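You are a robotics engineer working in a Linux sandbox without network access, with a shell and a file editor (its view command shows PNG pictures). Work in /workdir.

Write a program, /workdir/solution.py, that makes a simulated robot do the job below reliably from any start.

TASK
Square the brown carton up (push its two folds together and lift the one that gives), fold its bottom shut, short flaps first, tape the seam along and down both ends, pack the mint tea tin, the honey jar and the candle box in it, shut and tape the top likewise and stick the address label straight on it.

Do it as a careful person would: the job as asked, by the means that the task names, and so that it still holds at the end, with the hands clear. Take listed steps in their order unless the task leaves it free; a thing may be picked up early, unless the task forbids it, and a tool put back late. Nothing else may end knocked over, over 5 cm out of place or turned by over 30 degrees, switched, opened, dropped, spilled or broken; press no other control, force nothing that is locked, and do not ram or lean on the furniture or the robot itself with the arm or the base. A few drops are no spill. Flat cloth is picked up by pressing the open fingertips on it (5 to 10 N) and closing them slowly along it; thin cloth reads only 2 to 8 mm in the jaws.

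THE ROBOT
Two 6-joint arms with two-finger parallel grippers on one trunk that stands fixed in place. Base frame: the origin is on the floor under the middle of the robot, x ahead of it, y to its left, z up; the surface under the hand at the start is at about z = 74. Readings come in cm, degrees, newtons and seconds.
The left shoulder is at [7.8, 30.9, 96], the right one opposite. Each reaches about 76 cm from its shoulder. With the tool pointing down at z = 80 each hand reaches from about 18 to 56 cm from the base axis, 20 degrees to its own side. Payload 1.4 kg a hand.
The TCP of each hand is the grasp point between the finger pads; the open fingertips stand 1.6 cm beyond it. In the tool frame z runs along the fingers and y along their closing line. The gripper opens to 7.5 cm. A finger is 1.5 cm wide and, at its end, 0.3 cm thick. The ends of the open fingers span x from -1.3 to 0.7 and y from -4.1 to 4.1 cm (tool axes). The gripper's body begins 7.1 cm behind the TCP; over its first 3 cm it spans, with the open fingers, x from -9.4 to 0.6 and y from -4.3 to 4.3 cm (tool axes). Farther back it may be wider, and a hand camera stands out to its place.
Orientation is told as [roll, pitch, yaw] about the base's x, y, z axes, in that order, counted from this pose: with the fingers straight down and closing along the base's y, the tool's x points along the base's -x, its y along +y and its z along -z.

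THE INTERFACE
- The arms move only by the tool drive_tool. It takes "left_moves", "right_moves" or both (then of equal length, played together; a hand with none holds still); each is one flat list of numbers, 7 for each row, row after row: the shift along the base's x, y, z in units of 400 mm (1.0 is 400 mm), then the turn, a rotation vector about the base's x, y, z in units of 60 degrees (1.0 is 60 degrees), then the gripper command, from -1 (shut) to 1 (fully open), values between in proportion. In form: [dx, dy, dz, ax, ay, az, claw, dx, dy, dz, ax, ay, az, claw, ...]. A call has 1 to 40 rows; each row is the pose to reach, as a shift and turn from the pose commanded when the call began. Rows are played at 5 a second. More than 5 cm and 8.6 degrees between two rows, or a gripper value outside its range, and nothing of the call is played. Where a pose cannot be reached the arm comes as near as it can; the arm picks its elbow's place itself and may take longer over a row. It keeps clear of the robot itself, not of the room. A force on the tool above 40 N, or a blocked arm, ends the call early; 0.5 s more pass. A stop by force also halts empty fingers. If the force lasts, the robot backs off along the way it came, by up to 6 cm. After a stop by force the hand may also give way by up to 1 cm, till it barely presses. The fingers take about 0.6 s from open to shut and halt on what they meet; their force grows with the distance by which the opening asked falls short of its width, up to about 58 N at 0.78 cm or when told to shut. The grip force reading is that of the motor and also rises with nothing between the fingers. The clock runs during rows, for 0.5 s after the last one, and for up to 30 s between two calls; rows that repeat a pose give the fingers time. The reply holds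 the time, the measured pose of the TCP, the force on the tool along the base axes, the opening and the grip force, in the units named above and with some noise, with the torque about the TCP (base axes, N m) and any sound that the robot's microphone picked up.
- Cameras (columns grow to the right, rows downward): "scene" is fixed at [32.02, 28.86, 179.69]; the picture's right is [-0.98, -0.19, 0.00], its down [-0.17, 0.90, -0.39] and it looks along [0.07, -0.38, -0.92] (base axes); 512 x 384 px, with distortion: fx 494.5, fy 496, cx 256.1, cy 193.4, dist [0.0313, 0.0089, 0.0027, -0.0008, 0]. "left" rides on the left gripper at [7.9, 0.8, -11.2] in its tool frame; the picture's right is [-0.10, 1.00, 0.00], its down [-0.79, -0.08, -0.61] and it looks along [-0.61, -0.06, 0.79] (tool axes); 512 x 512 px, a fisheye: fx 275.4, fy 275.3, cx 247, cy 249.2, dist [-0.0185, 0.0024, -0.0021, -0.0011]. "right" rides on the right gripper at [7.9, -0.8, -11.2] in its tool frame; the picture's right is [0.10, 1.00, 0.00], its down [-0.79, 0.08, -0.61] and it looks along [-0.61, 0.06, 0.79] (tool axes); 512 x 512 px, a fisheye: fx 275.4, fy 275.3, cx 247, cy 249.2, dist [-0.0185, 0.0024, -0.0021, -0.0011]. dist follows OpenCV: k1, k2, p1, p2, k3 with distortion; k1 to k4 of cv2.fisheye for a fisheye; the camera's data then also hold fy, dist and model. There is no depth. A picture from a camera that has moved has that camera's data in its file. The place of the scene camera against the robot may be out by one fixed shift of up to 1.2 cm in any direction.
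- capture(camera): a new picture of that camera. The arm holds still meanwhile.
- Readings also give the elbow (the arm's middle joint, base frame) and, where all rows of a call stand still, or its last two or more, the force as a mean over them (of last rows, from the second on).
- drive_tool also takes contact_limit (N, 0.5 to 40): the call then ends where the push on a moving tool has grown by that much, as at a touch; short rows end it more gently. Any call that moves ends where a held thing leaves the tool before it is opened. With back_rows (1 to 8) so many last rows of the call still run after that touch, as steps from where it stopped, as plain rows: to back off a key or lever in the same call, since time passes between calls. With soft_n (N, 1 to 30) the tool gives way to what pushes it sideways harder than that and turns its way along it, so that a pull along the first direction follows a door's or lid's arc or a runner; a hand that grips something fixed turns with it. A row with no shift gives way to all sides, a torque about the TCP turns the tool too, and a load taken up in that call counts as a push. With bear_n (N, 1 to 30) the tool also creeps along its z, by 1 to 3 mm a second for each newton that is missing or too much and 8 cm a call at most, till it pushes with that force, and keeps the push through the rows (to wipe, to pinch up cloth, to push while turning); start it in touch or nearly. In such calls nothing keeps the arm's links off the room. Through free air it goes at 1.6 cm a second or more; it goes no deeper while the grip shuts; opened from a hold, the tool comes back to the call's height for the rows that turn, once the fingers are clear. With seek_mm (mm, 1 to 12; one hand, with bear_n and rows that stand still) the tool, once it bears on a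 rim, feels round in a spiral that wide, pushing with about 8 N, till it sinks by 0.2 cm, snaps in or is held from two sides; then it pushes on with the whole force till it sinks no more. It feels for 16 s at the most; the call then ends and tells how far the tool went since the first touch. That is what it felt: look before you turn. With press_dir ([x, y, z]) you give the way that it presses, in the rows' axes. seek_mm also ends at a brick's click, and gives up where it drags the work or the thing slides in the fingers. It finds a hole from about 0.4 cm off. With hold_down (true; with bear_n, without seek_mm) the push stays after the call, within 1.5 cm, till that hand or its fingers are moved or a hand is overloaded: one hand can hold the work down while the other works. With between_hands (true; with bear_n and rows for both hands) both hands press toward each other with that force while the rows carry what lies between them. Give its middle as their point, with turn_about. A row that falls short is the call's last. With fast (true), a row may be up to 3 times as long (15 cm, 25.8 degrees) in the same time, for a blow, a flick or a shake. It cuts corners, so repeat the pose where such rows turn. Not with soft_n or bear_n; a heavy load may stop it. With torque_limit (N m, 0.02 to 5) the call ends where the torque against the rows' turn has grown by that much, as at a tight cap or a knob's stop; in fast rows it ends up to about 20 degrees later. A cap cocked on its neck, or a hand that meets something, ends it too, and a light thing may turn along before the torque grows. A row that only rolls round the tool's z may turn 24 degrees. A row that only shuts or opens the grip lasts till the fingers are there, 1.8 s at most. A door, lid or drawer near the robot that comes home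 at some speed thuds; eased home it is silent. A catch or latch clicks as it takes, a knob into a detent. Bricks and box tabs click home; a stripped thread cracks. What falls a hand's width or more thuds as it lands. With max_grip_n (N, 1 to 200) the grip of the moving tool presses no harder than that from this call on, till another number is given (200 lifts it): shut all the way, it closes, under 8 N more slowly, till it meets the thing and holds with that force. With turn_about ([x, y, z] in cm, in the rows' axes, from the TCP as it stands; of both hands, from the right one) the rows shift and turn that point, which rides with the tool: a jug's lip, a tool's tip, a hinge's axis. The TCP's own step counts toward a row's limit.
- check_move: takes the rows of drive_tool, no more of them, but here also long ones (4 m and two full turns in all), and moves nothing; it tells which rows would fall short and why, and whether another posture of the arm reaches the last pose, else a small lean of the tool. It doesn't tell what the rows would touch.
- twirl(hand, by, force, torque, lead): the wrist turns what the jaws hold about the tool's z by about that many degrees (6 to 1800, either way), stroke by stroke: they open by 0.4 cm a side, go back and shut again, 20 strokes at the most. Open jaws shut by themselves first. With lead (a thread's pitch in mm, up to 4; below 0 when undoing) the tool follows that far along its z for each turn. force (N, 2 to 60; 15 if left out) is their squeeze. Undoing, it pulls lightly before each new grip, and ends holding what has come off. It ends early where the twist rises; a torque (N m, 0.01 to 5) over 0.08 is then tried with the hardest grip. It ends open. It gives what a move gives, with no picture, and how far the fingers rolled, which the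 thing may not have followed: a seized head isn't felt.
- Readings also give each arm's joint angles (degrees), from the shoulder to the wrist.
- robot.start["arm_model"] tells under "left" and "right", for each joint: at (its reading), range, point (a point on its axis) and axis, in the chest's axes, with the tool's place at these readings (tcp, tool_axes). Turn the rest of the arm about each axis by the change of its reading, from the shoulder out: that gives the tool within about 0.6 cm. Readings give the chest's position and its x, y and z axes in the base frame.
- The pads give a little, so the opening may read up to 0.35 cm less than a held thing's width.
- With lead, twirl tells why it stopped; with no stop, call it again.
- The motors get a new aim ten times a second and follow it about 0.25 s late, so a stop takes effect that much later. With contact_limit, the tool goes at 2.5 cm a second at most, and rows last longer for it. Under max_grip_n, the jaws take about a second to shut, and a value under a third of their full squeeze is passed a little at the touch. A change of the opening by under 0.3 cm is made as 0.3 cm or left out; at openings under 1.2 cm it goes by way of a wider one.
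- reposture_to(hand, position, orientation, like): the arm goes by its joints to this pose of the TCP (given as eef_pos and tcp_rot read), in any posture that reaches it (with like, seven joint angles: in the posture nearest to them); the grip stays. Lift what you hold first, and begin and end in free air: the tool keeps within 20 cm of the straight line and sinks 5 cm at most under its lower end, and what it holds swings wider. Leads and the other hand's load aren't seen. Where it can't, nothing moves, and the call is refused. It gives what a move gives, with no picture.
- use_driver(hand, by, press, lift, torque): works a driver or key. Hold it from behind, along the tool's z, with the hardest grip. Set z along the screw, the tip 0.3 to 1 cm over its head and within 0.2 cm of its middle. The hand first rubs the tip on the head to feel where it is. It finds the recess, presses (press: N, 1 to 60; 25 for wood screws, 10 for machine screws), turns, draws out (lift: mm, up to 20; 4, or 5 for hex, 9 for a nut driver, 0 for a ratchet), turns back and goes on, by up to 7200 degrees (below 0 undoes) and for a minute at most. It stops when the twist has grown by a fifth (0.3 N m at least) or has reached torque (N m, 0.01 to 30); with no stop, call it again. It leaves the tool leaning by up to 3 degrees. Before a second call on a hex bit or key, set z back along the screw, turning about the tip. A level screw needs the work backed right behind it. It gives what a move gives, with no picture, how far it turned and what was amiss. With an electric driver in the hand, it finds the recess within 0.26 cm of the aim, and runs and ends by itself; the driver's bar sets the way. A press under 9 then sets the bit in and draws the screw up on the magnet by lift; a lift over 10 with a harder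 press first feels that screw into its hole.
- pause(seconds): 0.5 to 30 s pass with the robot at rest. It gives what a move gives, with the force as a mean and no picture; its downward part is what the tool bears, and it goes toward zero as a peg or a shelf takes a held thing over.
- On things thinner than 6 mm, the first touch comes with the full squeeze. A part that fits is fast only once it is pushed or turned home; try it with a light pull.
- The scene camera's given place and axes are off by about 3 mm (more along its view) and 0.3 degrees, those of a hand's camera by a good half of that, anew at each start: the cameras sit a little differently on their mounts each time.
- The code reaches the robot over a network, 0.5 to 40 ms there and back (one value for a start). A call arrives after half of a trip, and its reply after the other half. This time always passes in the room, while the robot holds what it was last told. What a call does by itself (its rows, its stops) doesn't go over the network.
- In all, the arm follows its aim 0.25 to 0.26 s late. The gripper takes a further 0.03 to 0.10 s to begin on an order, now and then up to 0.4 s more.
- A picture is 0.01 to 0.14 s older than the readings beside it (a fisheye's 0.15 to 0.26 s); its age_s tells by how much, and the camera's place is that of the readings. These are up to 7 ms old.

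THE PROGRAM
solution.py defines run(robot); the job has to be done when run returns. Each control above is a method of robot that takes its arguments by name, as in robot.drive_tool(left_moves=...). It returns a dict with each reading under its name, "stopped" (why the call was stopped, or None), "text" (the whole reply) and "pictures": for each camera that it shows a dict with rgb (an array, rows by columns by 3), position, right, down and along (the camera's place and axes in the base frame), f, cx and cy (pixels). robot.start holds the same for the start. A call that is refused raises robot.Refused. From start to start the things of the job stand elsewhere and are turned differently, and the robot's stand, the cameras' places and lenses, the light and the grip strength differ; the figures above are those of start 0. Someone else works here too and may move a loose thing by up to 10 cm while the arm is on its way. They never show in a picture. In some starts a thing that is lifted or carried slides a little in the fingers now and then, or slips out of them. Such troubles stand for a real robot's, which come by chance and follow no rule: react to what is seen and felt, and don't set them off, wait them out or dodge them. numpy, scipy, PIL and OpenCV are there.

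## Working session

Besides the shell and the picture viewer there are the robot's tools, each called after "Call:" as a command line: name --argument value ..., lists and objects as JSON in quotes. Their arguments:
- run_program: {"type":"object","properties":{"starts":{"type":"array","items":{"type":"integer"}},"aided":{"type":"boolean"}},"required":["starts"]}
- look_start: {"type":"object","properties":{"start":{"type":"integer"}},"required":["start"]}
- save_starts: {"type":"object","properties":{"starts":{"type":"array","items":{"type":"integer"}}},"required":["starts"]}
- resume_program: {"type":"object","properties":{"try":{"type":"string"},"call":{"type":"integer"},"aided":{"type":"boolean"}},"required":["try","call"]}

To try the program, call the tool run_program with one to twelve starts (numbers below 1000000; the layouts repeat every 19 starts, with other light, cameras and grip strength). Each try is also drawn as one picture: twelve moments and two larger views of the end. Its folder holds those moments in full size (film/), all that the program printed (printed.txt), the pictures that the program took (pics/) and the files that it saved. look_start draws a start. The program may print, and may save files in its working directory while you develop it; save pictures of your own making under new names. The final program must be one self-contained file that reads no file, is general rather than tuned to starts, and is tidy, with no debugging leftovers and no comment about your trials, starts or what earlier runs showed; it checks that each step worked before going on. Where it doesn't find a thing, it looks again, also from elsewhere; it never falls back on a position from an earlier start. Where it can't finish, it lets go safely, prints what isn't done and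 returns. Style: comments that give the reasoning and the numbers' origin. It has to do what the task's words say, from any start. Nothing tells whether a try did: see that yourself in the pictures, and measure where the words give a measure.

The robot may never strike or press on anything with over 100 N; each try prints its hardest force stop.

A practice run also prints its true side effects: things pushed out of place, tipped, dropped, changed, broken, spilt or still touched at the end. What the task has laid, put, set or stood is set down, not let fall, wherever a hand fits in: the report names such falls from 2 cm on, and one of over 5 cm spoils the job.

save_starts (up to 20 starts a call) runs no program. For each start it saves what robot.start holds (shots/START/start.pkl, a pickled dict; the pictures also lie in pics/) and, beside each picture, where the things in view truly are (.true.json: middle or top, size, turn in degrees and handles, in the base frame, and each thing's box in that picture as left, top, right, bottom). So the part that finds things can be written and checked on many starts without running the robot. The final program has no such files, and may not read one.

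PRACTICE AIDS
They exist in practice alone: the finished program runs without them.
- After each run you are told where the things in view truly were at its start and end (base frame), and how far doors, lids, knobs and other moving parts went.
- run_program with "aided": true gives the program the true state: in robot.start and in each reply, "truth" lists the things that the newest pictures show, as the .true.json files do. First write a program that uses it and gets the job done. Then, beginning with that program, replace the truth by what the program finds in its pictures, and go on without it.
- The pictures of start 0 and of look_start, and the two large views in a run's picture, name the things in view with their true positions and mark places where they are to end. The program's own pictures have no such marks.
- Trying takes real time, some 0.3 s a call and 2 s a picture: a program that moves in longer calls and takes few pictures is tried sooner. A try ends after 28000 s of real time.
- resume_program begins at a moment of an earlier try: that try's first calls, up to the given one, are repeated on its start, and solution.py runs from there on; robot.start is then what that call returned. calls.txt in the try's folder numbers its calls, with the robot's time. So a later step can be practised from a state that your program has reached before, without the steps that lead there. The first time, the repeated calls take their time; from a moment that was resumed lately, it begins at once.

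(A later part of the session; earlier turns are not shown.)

View /workdir/v/a.png

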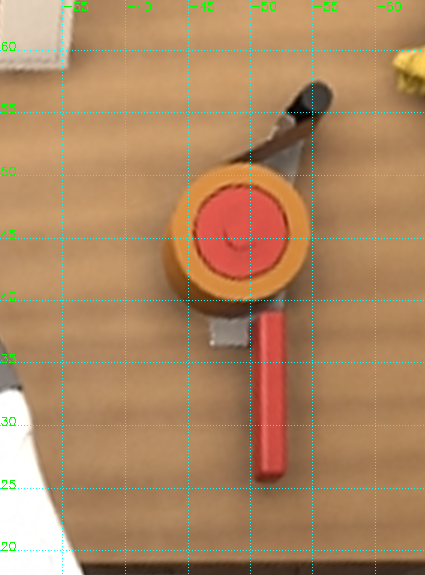

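```bash
cd /workdir && ls && wc -l src/*.py && cat src/kin.py src/cam.py src/bot.py
```

```text
cal.py
fitm.py
last.sh
mont.py
over.py
pics
runs
shots
solution.py
src
start0
t.py
v
   29 src/base0.py
  155 src/bot.py
   46 src/cam.py
  102 src/dev.py
   15 src/exp.py
  135 src/geo.py
   70 src/kin.py
   70 src/kin_old.py
  622 total
import math
import numpy as np
from scipy.spatial.transform import Rotation as Rot

R_DOWN = np.diag([-1.0, 1.0, -1.0])
def V(*a): return np.array(a, float)
def rpy(r, p, y):
    return Rot.from_euler('xyz', [r, p, y], degrees=True).as_matrix() @ R_DOWN
def to_rpy(R):
    return Rot.from_matrix(R @ R_DOWN.T).as_euler('xyz', degrees=True)
def unit(v):
    v = np.asarray(v, float); return v / np.linalg.norm(v)
def rot(axis, deg):
    x, y, z = unit(axis); a = math.radians(deg); c, s = math.cos(a), math.sin(a); C = 1 - c
    return np.array([[c + x*x*C, x*y*C - z*s, x*z*C + y*s], [y*x*C + z*s, c + y*y*C, y*z*C - x*s], [z*x*C - y*s, z*y*C + x*s, c + z*z*C]])
def rotvec(R): return Rot.from_matrix(R).as_rotvec(degrees=True)
def from_rotvec(w): return Rot.from_rotvec(w, degrees=True).as_matrix()
def frame(z, x):
    z = unit(z); x = np.asarray(x, float); x = unit(x - z * (x @ z))
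    return np.column_stack([x, np.cross(z, x), z])
X, Y, Z = np.eye(3)
SIDE = {'left': 1, 'right': -1}
L1, L2, BEND, L3 = 26.4, 25.22, 13.76, 7.41
WRIST = V(-4.395, 0, -16.6)
QMIN = V(-148, -88, 2, -88, 2, -118); QMAX = V(173, 118, 175, 88, 178, 118)

def turns(axis, a):
    """Rotation matrices about one of the base axes (0, 1, 2) for an array of angles in radians."""
    R = np.zeros(np.shape(a) + (3, 3)); i, j = (axis + 1) % 3, (axis + 2) % 3
    R[..., axis, axis] = 1; R[..., i, i] = R[..., j, j] = np.cos(a); R[..., j, i] = np.sin(a); R[..., i, j] = -np.sin(a)
    return R

def fk(h, q, full=False):
    s = SIDE[h]; q = np.radians(q)
    A = turns(2, -s * q[..., 0]); e, n = A[..., 0], A[..., 1]
    d = lambda a: e * np.sin(a)[..., None] + Z * np.cos(a)[..., None]
    base = V(6, 30 * s, 96) + 0 * e; p2 = base + 2 * e
    p3 = p2 + L1 * d(q[..., 1]); p4 = p3 + L2 * d(q[..., 1] + q[..., 2] - math.radians(BEND))
    a = q[..., 1:4].sum(-1); w = p4 + L3 * d(a)
    B = A @ turns(1, a)
    R = B @ turns(0, -s * (q[..., 4] - np.pi / 2)) @ turns(2, -s * q[..., 5])
    p = w - R @ WRIST
    if full:
        return p, R, [base, p2, p3, p4, w, w], [-s * Z, n, n, n, -s * B[..., 0], -s * R[..., 2]]
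    return p, R

def ik(h, p, R):
    """joint angles and the margin to the nearest limit (negative: out of reach)"""
    s = SIDE[h]; dot = lambda u, v: (u * v).sum(-1)
    b = p + R @ WRIST - V(6, 30 * s, 96)
    az = np.arctan2(b[..., 1], b[..., 0]); A = turns(2, az); e, n = A[..., 0], A[..., 1]
    z = R[..., 2]; a = (np.arctan2(dot(z, e), z[..., 2]) + 0.5) % (2 * np.pi) - 0.5
    q5 = np.pi / 2 + s * np.arcsin(np.clip(dot(z, n), -1, 1))
    a5 = (A @ turns(1, a))[..., 0]
    q6 = s * np.arctan2(dot(a5, R[..., 1]), dot(a5, R[..., 0]))
    r = np.hypot(b[..., 0], b[..., 1]) - 2 - L3 * np.sin(a); hh = b[..., 2] - L3 * np.cos(a)
    D = np.hypot(r, hh); el = np.arccos(np.clip((D * D - L1 * L1 - L2 * L2) / (2 * L1 * L2), -1, 1))
    q2 = np.arctan2(r, hh) - np.arctan2(L2 * np.sin(el), L1 + L2 * np.cos(el)); q3 = el + math.radians(BEND)
    q = np.degrees(np.stack([-s * az, q2, q3, a - q2 - q3, q5, q6], -1))
    return q, np.minimum(np.minimum(q - QMIN, QMAX - q).min(-1), (L1 + L2 - 0.6 - D) * 5)

def jac(h, q):
    p, R, pts, ax = fk(h, q, True)
    return np.array([np.r_[np.cross(a, p - c), a] for c, a in zip(pts, ax)]).T

def grav(h, q):
    p, R, pts, ax = fk(h, q, True)
    e = np.cross(ax[1], Z)
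    ms = [(1.2, (pts[1] + pts[2]) / 2), (1.0, (pts[2] + pts[3]) / 2), (0.45, pts[3]), (0.35, pts[4]), (0.75, pts[4] + R @ V(0.5, 0, 6))]
    return sum(m * 0.098 * ((c - pts[1]) @ e) for m, c in ms)
import numpy as np, cv2, json
from kin import *
class Cam:
    def __init__(s, d):
        s.rgb = d.get('rgb'); s.p = np.array(d['position'], float)
        R = np.column_stack([d['right'], d['down'], d['along']]); u, _, vt = np.linalg.svd(R); s.R = u @ vt
        s.f = V(d['f'], d.get('fy', d['f'])); s.c = V(d['cx'], d['cy']); s.k = np.array(d.get('dist', [0] * 5), float); s.fish = d.get('model') == 'fisheye'
    def project(s, P):
        c = (np.asarray(P, float) - s.p) @ s.R; k = s.k
        if s.fish:
            r = np.hypot(c[..., 0], c[..., 1]) + 1e-12; t = np.arctan2(r, c[..., 2]); t2 = t * t
            d = t * (1 + t2 * (k[0] + t2 * (k[1] + t2 * (k[2] + t2 * k[3]))))
            return c[..., :2] * (d / r)[..., None] * s.f + s.c
        x, y = c[..., 0] / c[..., 2], c[..., 1] / c[..., 2]; r2 = x * x + y * y
        g = 1 + r2 * (k[0] + r2 * (k[1] + r2 * k[4]))
        return np.stack([x * g + 2 * k[2] * x * y + k[3] * (r2 + 2 * x * x), y * g + k[2] * (r2 + 2 * y * y) + 2 * k[3] * x * y], -1) * s.f + s.c
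    def rays(s, uv):
        m = (np.asarray(uv, float) - s.c) / s.f; k = s.k
        if s.fish:
            d = np.hypot(m[..., 0], m[..., 1]) + 1e-12; t = d.copy()
            for _ in range(8):
                t2 = t * t; t = d / (1 + t2 * (k[0] + t2 * (k[1] + t2 * (k[2] + t2 * k[3]))))
            c = np.concatenate([m * (np.sin(t) / d)[..., None], np.cos(t)[..., None]], -1)
        else:
            x, y = m[..., 0].copy(), m[..., 1].copy()
            for _ in range(8):
                r2 = x * x + y * y; g = 1 + r2 * (k[0] + r2 * (k[1] + r2 * k[4]))
                x, y = (m[..., 0] - 2 * k[2] * x * y - k[3] * (r2 + 2 * x * x)) / g, (m[..., 1] - k[2] * (r2 + 2 * y * y) - 2 * k[3] * x * y) / g
            c = np.stack([x, y, np.ones_like(x)], -1); c /= np.linalg.norm(c, axis=-1, keepdims=True)
        return c @ s.R.T
    def on_plane(s, uv, z):
        d = s.rays(uv); return s.p + d * ((z - s.p[2]) / d[..., 2])[..., None]
    def sample(s, P, img=None):
        uv = s.project(P).astype(np.float32)
        return cv2.remap(s.rgb if img is None else img, uv[..., 0], uv[..., 1], cv2.INTER_CUBIC)
def load(path):
    d = json.load(open(path[:-4] + '.json')); d['rgb'] = cv2.imread(path)[..., ::-1].copy(); return Cam(d)
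def topview(c, x0, x1, y0, y1, z, res, grid=5):
    xs = np.arange(x1, x0, -res); ys = np.arange(y1, y0, -res)
    P = np.stack(np.broadcast_arrays(xs[:, None], ys[None, :], z), -1); im = c.sample(P).copy()
    if grid:
        for x in np.arange(np.ceil(x0 / grid) * grid, x1, grid):
            r = int(round((x1 - x) / res)); im[min(r,len(xs)-1), ::3] = (0, 255, 255); cv2.putText(im, f'{x:g}', (0, r), 0, 0.4, (0, 255, 0))
        for y in np.arange(np.ceil(y0 / grid) * grid, y1, grid):
            r = int(round((y1 - y) / res)); im[::3, min(r,len(ys)-1)] = (0, 255, 255); cv2.putText(im, f'{y:g}', (r, 10), 0, 0.4, (0, 255, 0))
    return im
import math, pickle, time
import numpy as np
from kin import *
from cam import Cam
np.set_printoptions(precision=2, suppress=True, linewidth=200)
HANDS = ('left', 'right')
KP = V(80, 80, 80, 10, 10, 10)
class Unreachable(Exception): pass
class Stopped(Exception): pass

class Arm:
    def __init__(s, h, reply):
        s.h = h; s.off = np.zeros(6); s.t = np.zeros(3); s.bias = V(0, 0, -0.2, 0, 0, 0)
        s.read(reply); s.sync(); s.g = s.gap; s.load = None
    def read(s, r):
        s.rp, s.rR = V(*r[s.h + '_eef_pos']), rpy(*r[s.h + '_tcp_rot'])
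        s.q = (ik(s.h, s.rp, s.rR)[0] + np.delete(r[s.h + '_joint angles'], 2)) / 2
        s.gap, s.squeeze, s.force = r[s.h + '_finger_gap'], r[s.h + '_grasp_force'], V(*r[s.h + '_force'])
    def sync(s):
        s.cmd = (s.rp, s.rR); s.aim = s.q.copy(); s.dirs = np.zeros(6)
    def pose_of(s, q):
        p, R = fk(s.h, q + s.off); return p + s.t, R
    def solve(s, p, R):
        q, m = ik(s.h, p - s.t, R); q = q - s.off
        return q, np.minimum(m + 20, s.margin(q))
    def margin(s, q):
        return np.minimum(np.minimum(q - QMIN, QMAX - q).min(-1) - 1.5, q[..., 2] + min(0, s.off[2]) - 34)
    @property
    def pose(s): return s.pose_of(s.q)
    @property
    def goal(s): return s.pose_of(s.aim)
    def give(s, q, F):
        J = jac(s.h, q + s.off); J[:3] /= 100
        return np.degrees(J.T @ np.r_[F, np.zeros(6 - len(F))] / KP)
    def carry(s, q):
        if getattr(s, 'load', None) is None: return 0
        w, c = s.load
        return s.give(q, np.r_[Z * w, np.cross(s.pose_of(q)[1] @ c / 100, Z * w)])
    def friction(s, q): return V(0.3, 0.3 + 0.11 * abs(grav(s.h, q)), 0.8, 0.68, 0.78, 0.62)

def interp(a, b, step=3.0, rstep=6.0, n=None):
    (p0, R0), (p1, R1) = a, b
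    w = rotvec(R1 @ R0.T)
    n = n or max(1, math.ceil(max(np.linalg.norm(p1 - p0) / step, np.linalg.norm(w) / rstep)))
    return [(p0 + (p1 - p0) * i / n, from_rotvec(w * i / n) @ R0) for i in range(1, n + 1)]

class Bot:
    def __init__(s, robot):
        s.r = robot; s.last = robot.start; s.n = 0; s.log = []; s.pics = []
        s.arm = {h: Arm(h, robot.start) for h in HANDS}
        s.truth = {t['name']: t for t in robot.start.get('truth', [])}
    def __getstate__(s):
        d = dict(s.__dict__); d['r'] = None; d['log'] = []; d['pics'] = []; d['last'] = {k: v for k, v in s.last.items() if k != 'pictures'}; return d
    def capture(s, cam):
        r = s.r.capture(camera=cam); s.n += 1
        s.truth = {t['name'].replace('brown carton ', ''): t for t in r.get('truth', [])}
        c = Cam(r['pictures'][cam])
        if cam in HANDS:
            a = s.arm[cam]; p, R = a.pose
            c.mount = (a.rR.T @ (c.p - a.rp), a.rR.T @ c.R); c.q = a.q.copy(); c.gap = a.gap
            c.p, c.R = p + R @ c.mount[0], R @ c.mount[1]
        c.name = cam; c.n = s.n; c.truth = s.truth; c.hands = {h: (s.arm[h].pose, s.arm[h].gap, s.arm[h].q + s.arm[h].off) for h in HANDS}
        s.pics.append(c)
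        return c
    def play(s, rows, tag='', **kw):
        """rows: {hand: [(q, gap)]} in reading joint angles"""
        n = max(len(v) for v in rows.values()); cmds = {}
        for h, v in rows.items():
            a = s.arm[h]; v = v + v[-1:] * (n - len(v)); out = []; prev = a.aim; dirs = a.dirs.copy()
            for q, g, F in v:
                d = q - prev
                dirs = np.clip(dirs + d / 0.1, -1, 1)
                lead = dirs * a.friction(q) + a.bias + (0 if F is None else a.give(q, F)) + a.carry(q)
                out.append((fk(h, np.clip(q + lead, QMIN + 0.3, QMAX - 0.3)), g, q, dirs)); prev = q
            cmds[h] = out
        # split steps that the friction lead made too long
        seq = []; prev = {h: s.arm[h].cmd for h in rows}
        for i in range(n):
            k = max(len(interp(prev[h], cmds[h][i][0], 4.9, 8.4)) for h in rows)
            sub = {h: interp(prev[h], cmds[h][i][0], n=k) for h in rows}
            seq += [{h: (sub[h][j],) + cmds[h][i][1:] for h in rows} for j in range(k)]
            prev = {h: cmds[h][i][0] for h in rows}
        for i in range(0, len(seq), 40):
            part = seq[i:i + 40]; args = {}
            for h in rows:
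                p0, R0 = s.arm[h].cmd
                args[h + '_moves'] = [float(x) for r in part for x in np.r_[(r[h][0][0] - p0) / 40, rotvec(r[h][0][1] @ R0.T) / 60, np.clip(r[h][1] / 3.75 - 1, -1, 1)]]
            s.last = s.r.drive_tool(**args, **kw); s.n += 1
            s.truth = {t['name'].replace('brown carton ', ''): t for t in s.last.get('truth', [])}
            for h in HANDS: s.arm[h].read(s.last)
            for h in rows:
                a = s.arm[h]; a.cmd, a.g, a.aim, a.dirs = part[-1][h]
                (p, R), (pg, Rg) = a.pose, a.goal
                s.log.append((h, a.q.copy(), ik(h, *a.cmd)[0], a.force, V(*s.last[h + '_torque'])))
                f = lambda v, d=1: ' '.join(f'{x:.{d}f}' for x in v)
                print(f"[{s.n}] {tag} {h[0]} {f(pg)} e {f(p - pg)} r {f(rotvec(R @ Rg.T), 0)} F {f(a.force, 0)}" + (f" gap {a.gap}" if abs(a.gap - a.g) > 0.15 else ''))
            extra = [l for l in s.last['text'].split('\n') if not l.startswith(('clock', 'left_', 'right_', 'chest', 'left joints', 'right joints'))]
            if extra or s.last['stopped']: print('   !!', s.last['stopped'], extra)
            if s.last['stopped'] or any('out of reach' in l for l in extra):
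                for h in rows: s.arm[h].sync()
                raise Stopped(s.last['stopped'] or 'out of reach')
    def rows(s, h, poses, g=None, F=None):
        a = s.arm[h]; out = []
        for i, (p, R) in enumerate(poses):
            q, m = a.solve(p, R)
            if m < 0: raise Unreachable(f'{h} cannot reach {p} {to_rpy(R)} q={q}')
            out.append((q, a.g if g is None else g, F))
        return out
    def through(s, h, poses, g=None, step=3.0, rstep=6.0, start=None, F=None):
        prev = start or s.arm[h].goal; out = []
        for p in poses: out += interp(prev, p, step, rstep); prev = p
        return s.rows(h, out, g, F)
    def swing(s, h, p, R, g=None):
        a = s.arm[h]; q1 = s.rows(h, [(V(*p), R)])[0][0]; q0 = a.aim
        ps = [fk(h, q0 + (q1 - q0) * t) for t in np.linspace(0, 1, 11)]
        n = max(len(interp(u, v, 0.4, 0.75)) for u, v in zip(ps, ps[1:]))
        return [(q0 + (q1 - q0) * i / n, a.g if g is None else g, None) for i in range(1, n + 1)]
    def go(s, h, p=None, R=None, g=None, step=3.0, rstep=6.0, hold=0, **kw):
        p0, R0 = s.arm[h].goal
        v = s.through(h, [(p0 if p is None else V(*p), R0 if R is None else R)], g, step, rstep)
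        s.play({h: v + v[-1:] * hold}, **kw)
    def jgo(s, h, p, R, g=None, hold=0, **kw):
        v = s.swing(h, p, R, g); s.play({h: v + v[-1:] * hold}, **kw)
    def angles(s):
        sh = lambda k: ''.join(w[0].upper() if w == 'back' else w[0] for w in k.split()[:2])
        T = s.truth; out = [f"{sh(k)}={t['now']:.0f}" for k, t in sorted(T.items(), key=lambda k: k[0].split()[1:]) if 'now' in t and 'flap' in k and abs(t['now']) > 1.5]
        for k in ('left wall', 'right wall', 'back wall'):
            if k in T: s.th = T[k]['now'] if k[0] != 'b' else 180 - T[k]['now']; out.append(f'th={s.th:.0f}'); break
        if 'brown carton' in T: t = T['brown carton']; out += [t['centre'], t['yaw'], t['tilt']]
        print('    ', *out)
    def mark(s, name, **extra):
        pickle.dump((s, extra), open(f'state_{name}.pkl', 'wb')); print('MARK', name, 'call', s.n)
    def save(s): pickle.dump(s.pics, open('pics.pkl', 'wb')); pickle.dump(s.log, open('log.pkl', 'wb'))
def resume(robot, run, name):
    b, extra = pickle.load(open(f'/workdir/runs/{run}/state_{name}.pkl', 'rb')); b.r = robot
    return b, extra
def dev18(b):
    b.arm['right'].off = V(0.13, -1.08, 0.48, 10.61, -2.74, -1.46); b.arm['right'].t = V(3.95, -0.9, -1.1)
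    b.arm['left'].off = V(0.09, -0.03, 1.58, 1.1, 1.2, -3.2); b.arm['left'].t = V(0.77, -0.74, 0.46)
def tip(p, R, off=(-0.3, 0, 1.6)): return V(*p) - R @ V(*off), R
ROLLER = V(14.15, -5.05, 0)
def gun_pose(P, s, el, hp=V(-5.5, -1.7, -0.6)):
    hd = math.cos(math.radians(el)) * s + math.sin(math.radians(el)) * Z
    u = -hd; w = np.cross(Z, s); G = np.column_stack([u, np.cross(w, u), w])
    return P + G @ (hp - ROLLER), G @ R_DOWN @ rot(Z, 180)
def look_pose(b, h, eye, target, rolls=range(0, 360, 15), down=12):
    Rc = np.column_stack([[-0.1 * SIDE[h], 1, 0], [-0.79, -0.08 * SIDE[h], -0.61], [-0.61, -0.06 * SIDE[h], 0.79]]); u, _, vt = np.linalg.svd(Rc); Rc = u @ vt
    Rc = Rc @ rot(X, down)
    best = (-1e9,)
    for r in rolls:
        R = frame(V(*target) - V(*eye), Z + 0.01 * X) @ rot(Z, r) @ Rc.T; p = V(*eye) - R @ V(7.9, 0.8 * SIDE[h], -11.2)
        m = b.arm[h].solve(p, R)[1]
        low = min((p + R @ c)[2] for c in (V(0, 0, 2), V(-9.5, 5, -4.3), V(-9.5, -5, -4.3)))
        if low > 81 and m > best[0]: best = (m, p, R)
    return best[1:]
```

```bash
cd /workdir && cat src/geo.py src/dev.py && cat src/exp.py && cat solution.py last.sh
```

```text
from kin import *
TABLE = 74.0
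TIP = V(-0.3, 0, 1.6)
LEN, WID, HGT, FLAP, CARD = 22.4, 15.4, 9.6, 7.5, 0.35

def box(c, size, R=np.eye(3)):
    return V(*c), np.asarray(R, float), V(*size) / 2
def bar(a, b, width):
    return box((a + b) / 2, (width, width, np.linalg.norm(b - a) + width / 2), frame(b - a, V(0.01, 0.02, 1)))
def box_distance(P, boxes):
    d = np.full(P.shape[:-1], 99.0, np.float32); P = P.astype(np.float32)
    for c, R, h in boxes:
        o = np.abs(P @ R.astype(np.float32) - (c @ R).astype(np.float32)) - h.astype(np.float32)
        m = np.maximum(np.maximum(o[..., 0], o[..., 1]), o[..., 2]); o = np.maximum(o, 0)
        d = np.minimum(d, np.where(m > 0, np.sqrt(np.einsum('...i,...i', o, o)), m))
    return d

def hand_balls(h, gap):
    """(x, y, z, radius) in the tool frame"""
    out = []; g = gap / 2
    for back in (0, 1, 2, 3.2, 4.5, 5.9):
        thick, wide = 0.3 + 0.39 * back, 1.1 + 1.45 * back
        out += [(x, s * (g + thick), 1.6 - back, 0) for x in np.linspace(0.3, 0.3 - wide, 2 + int(back * 0.5)) for s in (-1, 1)]
        r, ys = (0.9 * thick, [0]) if gap < 1 else (thick / 2, [-g - thick / 2, g + thick / 2])
        out += [(x, y, 1.6 - back, r) for x in np.linspace(0.3 - r, 0.3 - wide + 1.8 * r, 3) for y in ys if back]
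    w = max(5.0, g + 2.85)
    out += [(x, y, z, 0.8) for x in np.linspace(-8.7, -0.3, 5) for z, u in ((-5.3, w - 0.8), (-7.5, 3.5)) for y in np.linspace(-u, u, 5)]
    out += [(-4.4, 0, z, 3.0) for z in (-10, -12.5, -15, -17.5)]
    out += [(8.3, 0.8 * SIDE[h], -11.7, 2.6), (4.5, 0, -12.5, 1.5), (1.5, 0, -12, 1.5)]
    return np.array(out)

def carton_boxes(C, R, upper=(0, 0), lower=(0, 0)):
    """R: length, width, tube axis; flap angles (short, long)"""
    out = []
    for k, (half, span) in enumerate(((LEN / 2, WID), (WID / 2, LEN))):
        for s in (-1, 1):
            n, t, u = s * R[:, k], R[:, 1 - k], R[:, 2]
            out.append(box(C + n * half, (CARD, span + CARD, HGT), np.column_stack([n, t, u])))
            for e, ang in ((1, upper[k]), (-1, lower[k])):
                a = math.radians(ang); d = e * u * math.cos(a) - n * math.sin(a)
                out.append(box(C + n * half + e * u * HGT / 2 + d * FLAP / 2, (CARD, span, FLAP), np.column_stack([np.cross(t, d), t, d])))
    return out

def arm_boxes(a, q, gap):
    p, R, j, _ = fk(a.h, q + a.off, True); p = p + a.t; j = [x + a.t for x in j]
    T = lambda c, size: box(p + R @ V(*c), size, R)
    return [T((-1.5, 0, 0.1), (4, gap + 2, 3)), T((-3.5, 0, -3), (8, gap + 5, 3)), T((-4.5, 0, -6.4), (10, max(10, gap + 5.7), 4)), T((-4.4, 0, -14), (6, 6, 12)),
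            T((6.5, 0.8 * SIDE[a.h], -11.7), (8, 4.5, 4.5)), bar(j[3], j[4], 6.5), bar(j[2], j[3], 7), bar(j[1], j[2], 8)]

def clearance(a, q, gap, things, work=(), near=0.2, fingers=True):
    """Least distance for each posture in q. Near the fingertips less is asked of the distance to `work`."""
    q = np.atleast_2d(q); p, R, j, _ = fk(a.h, q + a.off, True)
    B = hand_balls(a.h, gap)
    if getattr(a, 'held', None) is not None: B = np.vstack([B, a.held])
    P = p[:, None] + B[:, :3] @ R.transpose(0, 2, 1)
    L = np.stack([j[3] * t + j[4] * (1 - t) for t in (0.4, 1)] + [j[2] * t + j[3] * (1 - t) for t in np.linspace(0.15, 1, 7)], 1)
    P = np.concatenate([P, L], 1) + a.t; r = np.r_[B[:, 3], np.full(L.shape[1], 4.2)]
    d = box_distance(P, things) - r
    if len(work):
        far = np.hypot(np.hypot(B[:, 0] - TIP[0], np.abs(B[:, 1]) - gap / 2), B[:, 2] - TIP[2]); far = np.r_[far, np.full(L.shape[1], 30)]
        w = box_distance(P, work) - r + 0.3 * (far < 3)
        d = np.minimum(d, np.where(far < 1.5, 9, w * np.maximum(1, 10 / np.maximum(far, 1))))
    return d.min(1)

GRID = np.array([rot(Z, az) @ rot(Y, -lean) @ rot(Z, roll - az) @ R_DOWN for lean in range(0, 100, 10)
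                 for az in np.arange(0, 360, 360 / max(1, round(30 * math.sin(math.radians(lean))))) for roll in range(0, 360, 15)])

def best_turn(a, points, gap, things, work=(), prefer=None, cands=None, at=TIP, refine=True):
    """The tool orientation in which the point `at` of the tool can visit all the points."""
    points = np.array(points)
    def score(Rs, keep):
        q, m = a.solve(points[None] - (Rs @ at)[:, None], Rs[:, None]); m = m.min(1)
        s = np.minimum(m / 6, 2) + (0 if prefer is None else prefer(Rs)); s[m < 1] = -99
        ok = np.argsort(-s)[:keep]; ok = ok[s[ok] > -99]
        if not len(ok): return -99, None, 0, 0
        each = lambda v, i: v[i] if len(v) and isinstance(v[0], list) else v
        c = np.min([clearance(a, q[ok, i], gap, each(things, i), each(work, i)) for i in range(len(points))], 0)
        tot = s[ok] + 3 * np.minimum(c, 2); i = tot.argmax()
        return tot[i], Rs[ok[i]], m[ok[i]], c[i]
    best = score(GRID if cands is None else np.array(cands), 900)
    if best[1] is not None and cands is None and refine:
        rng = np.random.default_rng(0)
        for sd in (5, 2.5): best = max(best, score(from_rotvec(rng.normal(0, sd, (80, 3))) @ best[1], 80), key=lambda b: b[0])
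    return best

def joint_line(h, q0, q1, step=2.5, rstep=5.0):
    p, R = fk(h, q0 + np.linspace(0, 1, 9)[:, None] * (q1 - q0))
    ang = np.degrees(np.arccos(np.clip((np.einsum('nij,nij->n', R[1:], R[:-1]) - 1) / 2, -1, 1)))
    n = max(1, math.ceil(8 * max(np.linalg.norm(np.diff(p, axis=0), axis=1).max() / step, ang.max() / rstep)))
    return q0 + np.arange(1, n + 1)[:, None] / n * (q1 - q0)

def find_path(a, q0, q1, gap, things, want=2.0):
    ends = clearance(a, np.array([q0, q1]), gap, things)
    def free(u, v):
        Q = joint_line(a.h, u, v, 1.5, 4); p = fk(a.h, Q)[0]
        need = np.minimum.reduce([np.full(len(Q), want)] + [e - 0.25 + 0.15 * np.linalg.norm(p - fk(a.h, x)[0], axis=1) for e, x in zip(ends, (q0, q1))])
        return (clearance(a, Q, gap, things) >= need).all()
    if free(q0, q1): return [q1]
    rng = np.random.default_rng(1); first, last = [], []
    for i in range(400):
        t = rng.choice([0, 1, rng.random()]); p, R = fk(a.h, q0 + (q1 - q0) * t); spread = 1 + i / 40
        v, m = ik(a.h, p + rng.normal(0, 3, 3) * spread + Z * rng.uniform(3, 12) - R[:, 2] * rng.uniform(0, 8), from_rotvec(rng.normal(0, 6 * spread, 3)) @ R)
        if m < 0 or a.margin(v) < 3 or v[4] < 12 or v[4] > 168 or clearance(a, v, gap, things)[0] < want: continue
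        f, l = free(q0, v), free(v, q1)
        if f and l: return [v, q1]
        if f:
            for u in last[-6:]:
                if free(v, u): return [v, u, q1]
            first.append(v)
        if l:
            for u in first[-6:]:
                if free(u, v): return [u, v, q1]
            last.append(v)
    return None

def track(a, points, gap, things, work=(), prefer=None, at=TIP, stiff=1.0, cands=GRID):
    """One tool orientation for each point, changing smoothly (shortest path over a grid of orientations)."""
    each = lambda v, i: v[i] if len(v) and isinstance(v[0], list) else v
    layers = []
    for i, P in enumerate(points):
        q, m = a.solve(P - cands @ at, cands); ok = np.flatnonzero(m > 1)
        if not len(ok): return None, 0, 0
        q, m = q[ok], m[ok]; c = clearance(a, q, gap, each(things, i), each(work, i))
        loss = np.maximum(2 - m / 6, 0) ** 2 + 9 * np.maximum(2 - c, 0) ** 2 - (0 if prefer is None else prefer(cands[ok]))
        keep = np.argsort(loss)[:700]; ok, q, m, c, loss = ok[keep], q[keep], m[keep], c[keep], loss[keep]; back = None
        if layers:
            _, q0, _, _, l0, _ = layers[-1]
            step = l0[None] + stiff * ((q * q).sum(1)[:, None] + (q0 * q0).sum(1)[None] - 2 * q @ q0.T) / 900
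            back = step.argmin(1); loss = loss + step.min(1)
        layers.append((ok, q, m, c, loss, back))
    k = layers[-1][4].argmin(); out = []
    for ok, q, m, c, loss, back in layers[::-1]:
        out.append((cands[ok[k]], m[k], c[k])); k = None if back is None else back[k]
    Rs, ms, cs = zip(*out[::-1])
    return list(Rs), min(ms), min(cs)
from bot import *
from geo import *
import json
def things18(gun=True):
    T = {t['name']: t for t in json.load(open('/workdir/shots/18/pics/000_scene.true.json'))['things']}
    out = [box((60, 0, 69), (90, 200, 10)), box((0, 0, 90), (24, 40, 50))]
    for k in ('mint tea tin', 'honey jar', 'candle box', 'gift tray'): out.append(box(T[k]['centre'], T[k]['size'], rot(Z, T[k]['yaw'])))
    out.append(box((51, 17, 77.8), (14.5, 12, 7.6)))
    out.append(box((69, -15, 87.3), (1, 42, 32.8), rot(Y, 36)))
    if gun: out.append(box((42, -48, 77.4), (32, 15, 6.8)))
    return out
def travel(b, h, p, R, things, g=None, **kw):
    a = b.arm[h]; o = b.arm['left' if h == 'right' else 'right']; g = a.g if g is None else g
    q1 = b.rows(h, [(p, R)])[0][0]
    path = find_path(a, a.aim, q1, max(g, a.g), things + arm_boxes(o, o.aim, o.g))
    if path is None: raise Unreachable('no path')
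    Q = np.vstack([joint_line(h, u, v, 3.5, 7) for u, v in zip([a.aim] + path, path)])
    b.play({h: [(q, g, None) for q in Q]}, tag=f'via{len(path) - 1}', **kw)
def both(b, tips, R, F=None, step=1.0, g=None, hold=0, **kw):
    """tips: {hand: [points]}; R: {hand: R or list}; F: {hand: force}"""
    rows = {h: [] for h in tips}; prev = {h: b.arm[h].goal for h in tips}
    for i in range(len(next(iter(tips.values())))):
        v = {h: tip(tips[h][i], R[h][i] if isinstance(R[h], list) else R[h]) for h in tips}
        n = max(len(interp(prev[h], v[h], step, 4)) for h in tips)
        for h in tips:
            f = None if F is None else F[h][i] if isinstance(F[h], list) else F[h]
            rows[h] += b.rows(h, interp(prev[h], v[h], n=n), g, f); prev[h] = v[h]
    b.play({h: v + v[-1:] * hold for h, v in rows.items()}, **kw); b.angles()
def standing(b, s=1):
    t = b.truth['brown carton']; ex = rot(Z, t['yaw']) @ X
    if ex[1] > 0: ex = -ex
    ey = np.cross(Z, ex); return V(*t['centre']) + ey * 7.7 * s, ex, ey
def turn_poses(C0, yaw0, C1, yaw1, gam, flip, e0, e1, u=0, n=6, depth=1.5):
    out=[]
    for t in np.linspace(0,1,n):
        ph=90*t; Rz=rot(Z,yaw0+(yaw1-yaw0)*t); Rc=Rz@rot(X,-ph)
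        C=C0+(C1-C0)*t; C[2]=74+12.3*math.sin(math.radians(ph))+7.85*math.cos(math.radians(ph))
        e=e0+(e1-e0)*t; Rf=Rc@rot(X,-e)
        p=C+Rc@V(u,-4.8,7.7)+Rf@V(0,depth-7.5,0)
        z=rot(Z,gam)@Y; y=Z*flip
        out.append((p,Rf@np.column_stack([np.cross(y,z),y,z]),C.copy(),Rc))
    return out
def true_carton(b):
    T = b.truth; t = T['brown carton']; ex = rot(Z, t['yaw']) @ X
    if ex[1] > 0: ex = -ex
    ey = np.cross(Z, ex)
    if 'back wall' in T: C = (V(*t['centre']) + V(*T['back wall']['centre'])) / 2
    elif 'left wall' in T and 'right wall' in T: C = (V(*T['left wall']['centre']) + V(*T['right wall']['centre'])) / 2
    else: C = V(*t['centre']) + ey * 7.7
    return C, ex, ey
def other(h): return 'left' if h == 'right' else 'right'
def pair_turns(b, tips, T, work, gap=0, prefer=None):
    """Orientations for two hands that move together along the given tip paths."""
    R = {}; info = {}
    apart = unit((np.mean(tips['left'], 0) - np.mean(tips['right'], 0)) * V(1, 1, 0) + Y * 5)
    for h in ('right', 'left', 'right', 'left'):
        o = other(h); a = b.arm[o]; lean = (lambda Rs: -1.5 * SIDE[h] * (Rs[:, :, 2] @ apart) * (3 if o not in R else 0.3) + (0 if prefer is None else prefer(h, Rs)))
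        th = [T + (arm_boxes(a, a.solve(*tip(p, R[o]))[0], gap) if o in R else []) for p in tips[o]]
        s, R[h], m, c = best_turn(b.arm[h], tips[h], gap, th, work, prefer=lean); info[h] = (m, c)
        if R[h] is None: raise Unreachable(h)
    for h in HANDS: print('  turn', h, R[h][:, 2], R[h][:, 0], 'margin %.0f clear %.1f' % info[h])
    return R
def flap_arc(C, n, half, a, r=5.8, side=1, along=V(0, 0, 0)):
    """n: inward normal of the wall; side 1: outer face"""
    a = math.radians(a); return C + along - n * half + Z * HGT / 2 + (Z * math.cos(a) + n * math.sin(a)) * r + (Z * math.sin(a) - n * math.cos(a)) * 0.4 * side
def folder(b, C, Rc, T, n, half, As, work, start, side=1, r=5.8, shift=0, prefer=None):
    arc = lambda h, a: flap_arc(C, n[h], half, a, r, side, -Rc[:, 0] * SIDE[h] * shift)
    push = lambda h, a: side * (n[h] * math.cos(math.radians(a)) - Z * math.sin(math.radians(a)))
    R = pair_turns(b, {h: [arc(h, a) for a in As] for h in HANDS}, T, work, prefer=prefer)
    for h in ('right', 'left'): travel(b, h, *tip(arc(h, As[0]), R[h]), T + start, g=0)
    return lambda *A, F=0: both(b, {h: [arc(h, a) for a in A] for h in HANDS}, R, {h: [push(h, a) * F for a in A] for h in HANDS}, step=0.6)
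def lift_off(b, d=5):
    b.play({h: b.through(h, [(b.arm[h].goal[0] + Z * d - b.arm[h].goal[1][:, 2] * 2, b.arm[h].goal[1])]) for h in HANDS})
from scipy.spatial.transform import Slerp
def folder(b, C, Rc, T, n, half, As, work, start, side=1, r=5.8, prefer=None, dry=False):
    arc = lambda h, a: flap_arc(C, n[h], half, a, r, side)
    push = lambda h, a: side * (n[h] * math.cos(math.radians(a)) - Z * math.sin(math.radians(a)))
    S = {}
    for h in HANDS:
        wall = [box(C + n[h] * 11 + Z * 12, (21, 30, 30), np.column_stack([n[h], np.cross(Z, n[h]), Z]))]
        Rs, m, c = track(b.arm[h], [arc(h, a) for a in As], 0, T, [w + wall for w in work], prefer)
        print('  turn', h, [R[:, 2].round(2).tolist() for R in Rs[::len(Rs) - 1]], Rs[0][:, 0], 'margin %.0f clear %.1f' % (m, c))
        i = np.argsort(As); S[h] = Slerp(np.array(As)[i], Rot.from_matrix(np.array(Rs)[i]))
    turn = lambda h, a: S[h](np.clip(a, min(As), max(As))).as_matrix()
    if dry: return
    for h in ('right', 'left'): travel(b, h, *tip(arc(h, As[0]), turn(h, As[0])), T + start, g=0)
    return lambda *A, F=0: both(b, {h: [arc(h, a) for a in A] for h in HANDS}, {h: [turn(h, a) for a in A] for h in HANDS}, {h: [push(h, a) * F for a in A] for h in HANDS}, step=0.6)
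def tip_of(a, goal=False): p, R = a.goal if goal else a.pose; return p + R @ TIP
def fold_long(b, C, Rc, T, h, n, u, brace, start, r=6.2, F=5.5):
    """h folds the flap with inward normal n; the other hand stays and adds the reaction to its force `brace`."""
    o = other(h); A = b.arm[o]; arc = lambda a: flap_arc(C, n, 7.7, a, r, 1, Rc[:, 0] * u)
    As = (-20, 20, 55, 90); far = 1 if n @ Rc[:, 1] < 0 else 0
    def work(a):
        w = carton_boxes(C, Rc, (90, max(a, 0))); s = list(start); k = 10 if far else 7
        s[k] = w[k]; return s
    Rs, m, c = track(b.arm[h], [arc(a) for a in As], 0, T + arm_boxes(A, A.q, 0), [work(a) for a in As])
    print('  turn', h, Rs[0][:, 2], Rs[-1][:, 2], Rs[0][:, 0], 'margin %.0f clear %.1f' % (m, c))
    S = Slerp(As, Rot.from_matrix(np.array(Rs))); turn = lambda a: S(np.clip(a, -20, 90)).as_matrix()
    travel(b, h, *tip(arc(-20), turn(-20)), T + start, g=0)
    for seg in ((-10, -2), (4, 10, 16), (22, 28, 34), (40, 46, 52, 58), (64, 70, 76, 82, 88)):
        f = [F * np.clip((a + 6) / 18, 0, 1) for a in seg]; push = [x * (n * math.cos(math.radians(a)) - Z * math.sin(math.radians(a))) for x, a in zip(f, seg)]
        b.play({h: [b.rows(h, [tip(arc(a), turn(a))], F=p)[0] for a, p in zip(seg, push)], o: [(A.aim, A.g, brace - p * V(1, 1, 0)) for p in push]}); b.angles()
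from dev import *
def run(robot):
    b, _ = resume(robot, '034_start18', 'held')
    try:
        T = things18(); C, ex, ey = true_carton(b); Rc = np.column_stack([ex, ey, Z])
        for h in HANDS: b.arm[h].aim = b.arm[h].q.copy()
        p, R = b.arm['left'].goal
        b.play({'left': b.through('left', [(p + ey * 2.5, R)], step=0.6), 'right': [(b.arm['right'].aim, 0, -Z * 12)]}); b.angles()
        C, ex, ey = true_carton(b); Rc = np.column_stack([ex, ey, Z]); u = (tip_of(b.arm['right']) - C) @ ex
        s = carton_boxes(C, Rc, (90, 0)); s[7] = carton_boxes(C, Rc, (90, 90))[7]
        fold_long(b, C, Rc, T, 'left', -ey, u, -Z * 12, s)
        b.capture('scene'); robot.pause(seconds=8); b.n += 1; b.mark('held')
        b.play({h: b.through(h, [(b.arm[h].goal[0] + Z * 2 + ey * SIDE[h] * 0.5, b.arm[h].goal[1]), (b.arm[h].goal[0] + Z * 5 + ey * SIDE[h] * 3, b.arm[h].goal[1])], step=0.7) for h in HANDS})
        b.capture('scene'); b.angles(); b.mark('long')
    finally: b.save()
import sys; sys.path.insert(0, '/workdir/src')
def run(robot):
    import exp, time, contextlib, traceback
    t = time.time()
    with open('out.txt', 'w', buffering=1) as f, contextlib.redirect_stdout(f):
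        try: exp.run(robot)
        except Exception: traceback.print_exc(file=f); sys.stderr.write('EXC\n')
    print('wall', round(time.time() - t))
#!/bin/bash
# last.sh [cols scale]: print the newest run's log and make a montage of its pictures
R=$(ls -d /workdir/runs/* | tail -1); echo $R; cut -c1-${W:-230} $R/out.txt | tail -${N:-60}
F=$(ls $R/pics/*.png | grep -v /000_); [ -n "$F" ] && python3 /workdir/mont.py /workdir/v/a.png ${1:-4} ${2:-0.75} $(echo "$F" | tail -${K:-12})
```

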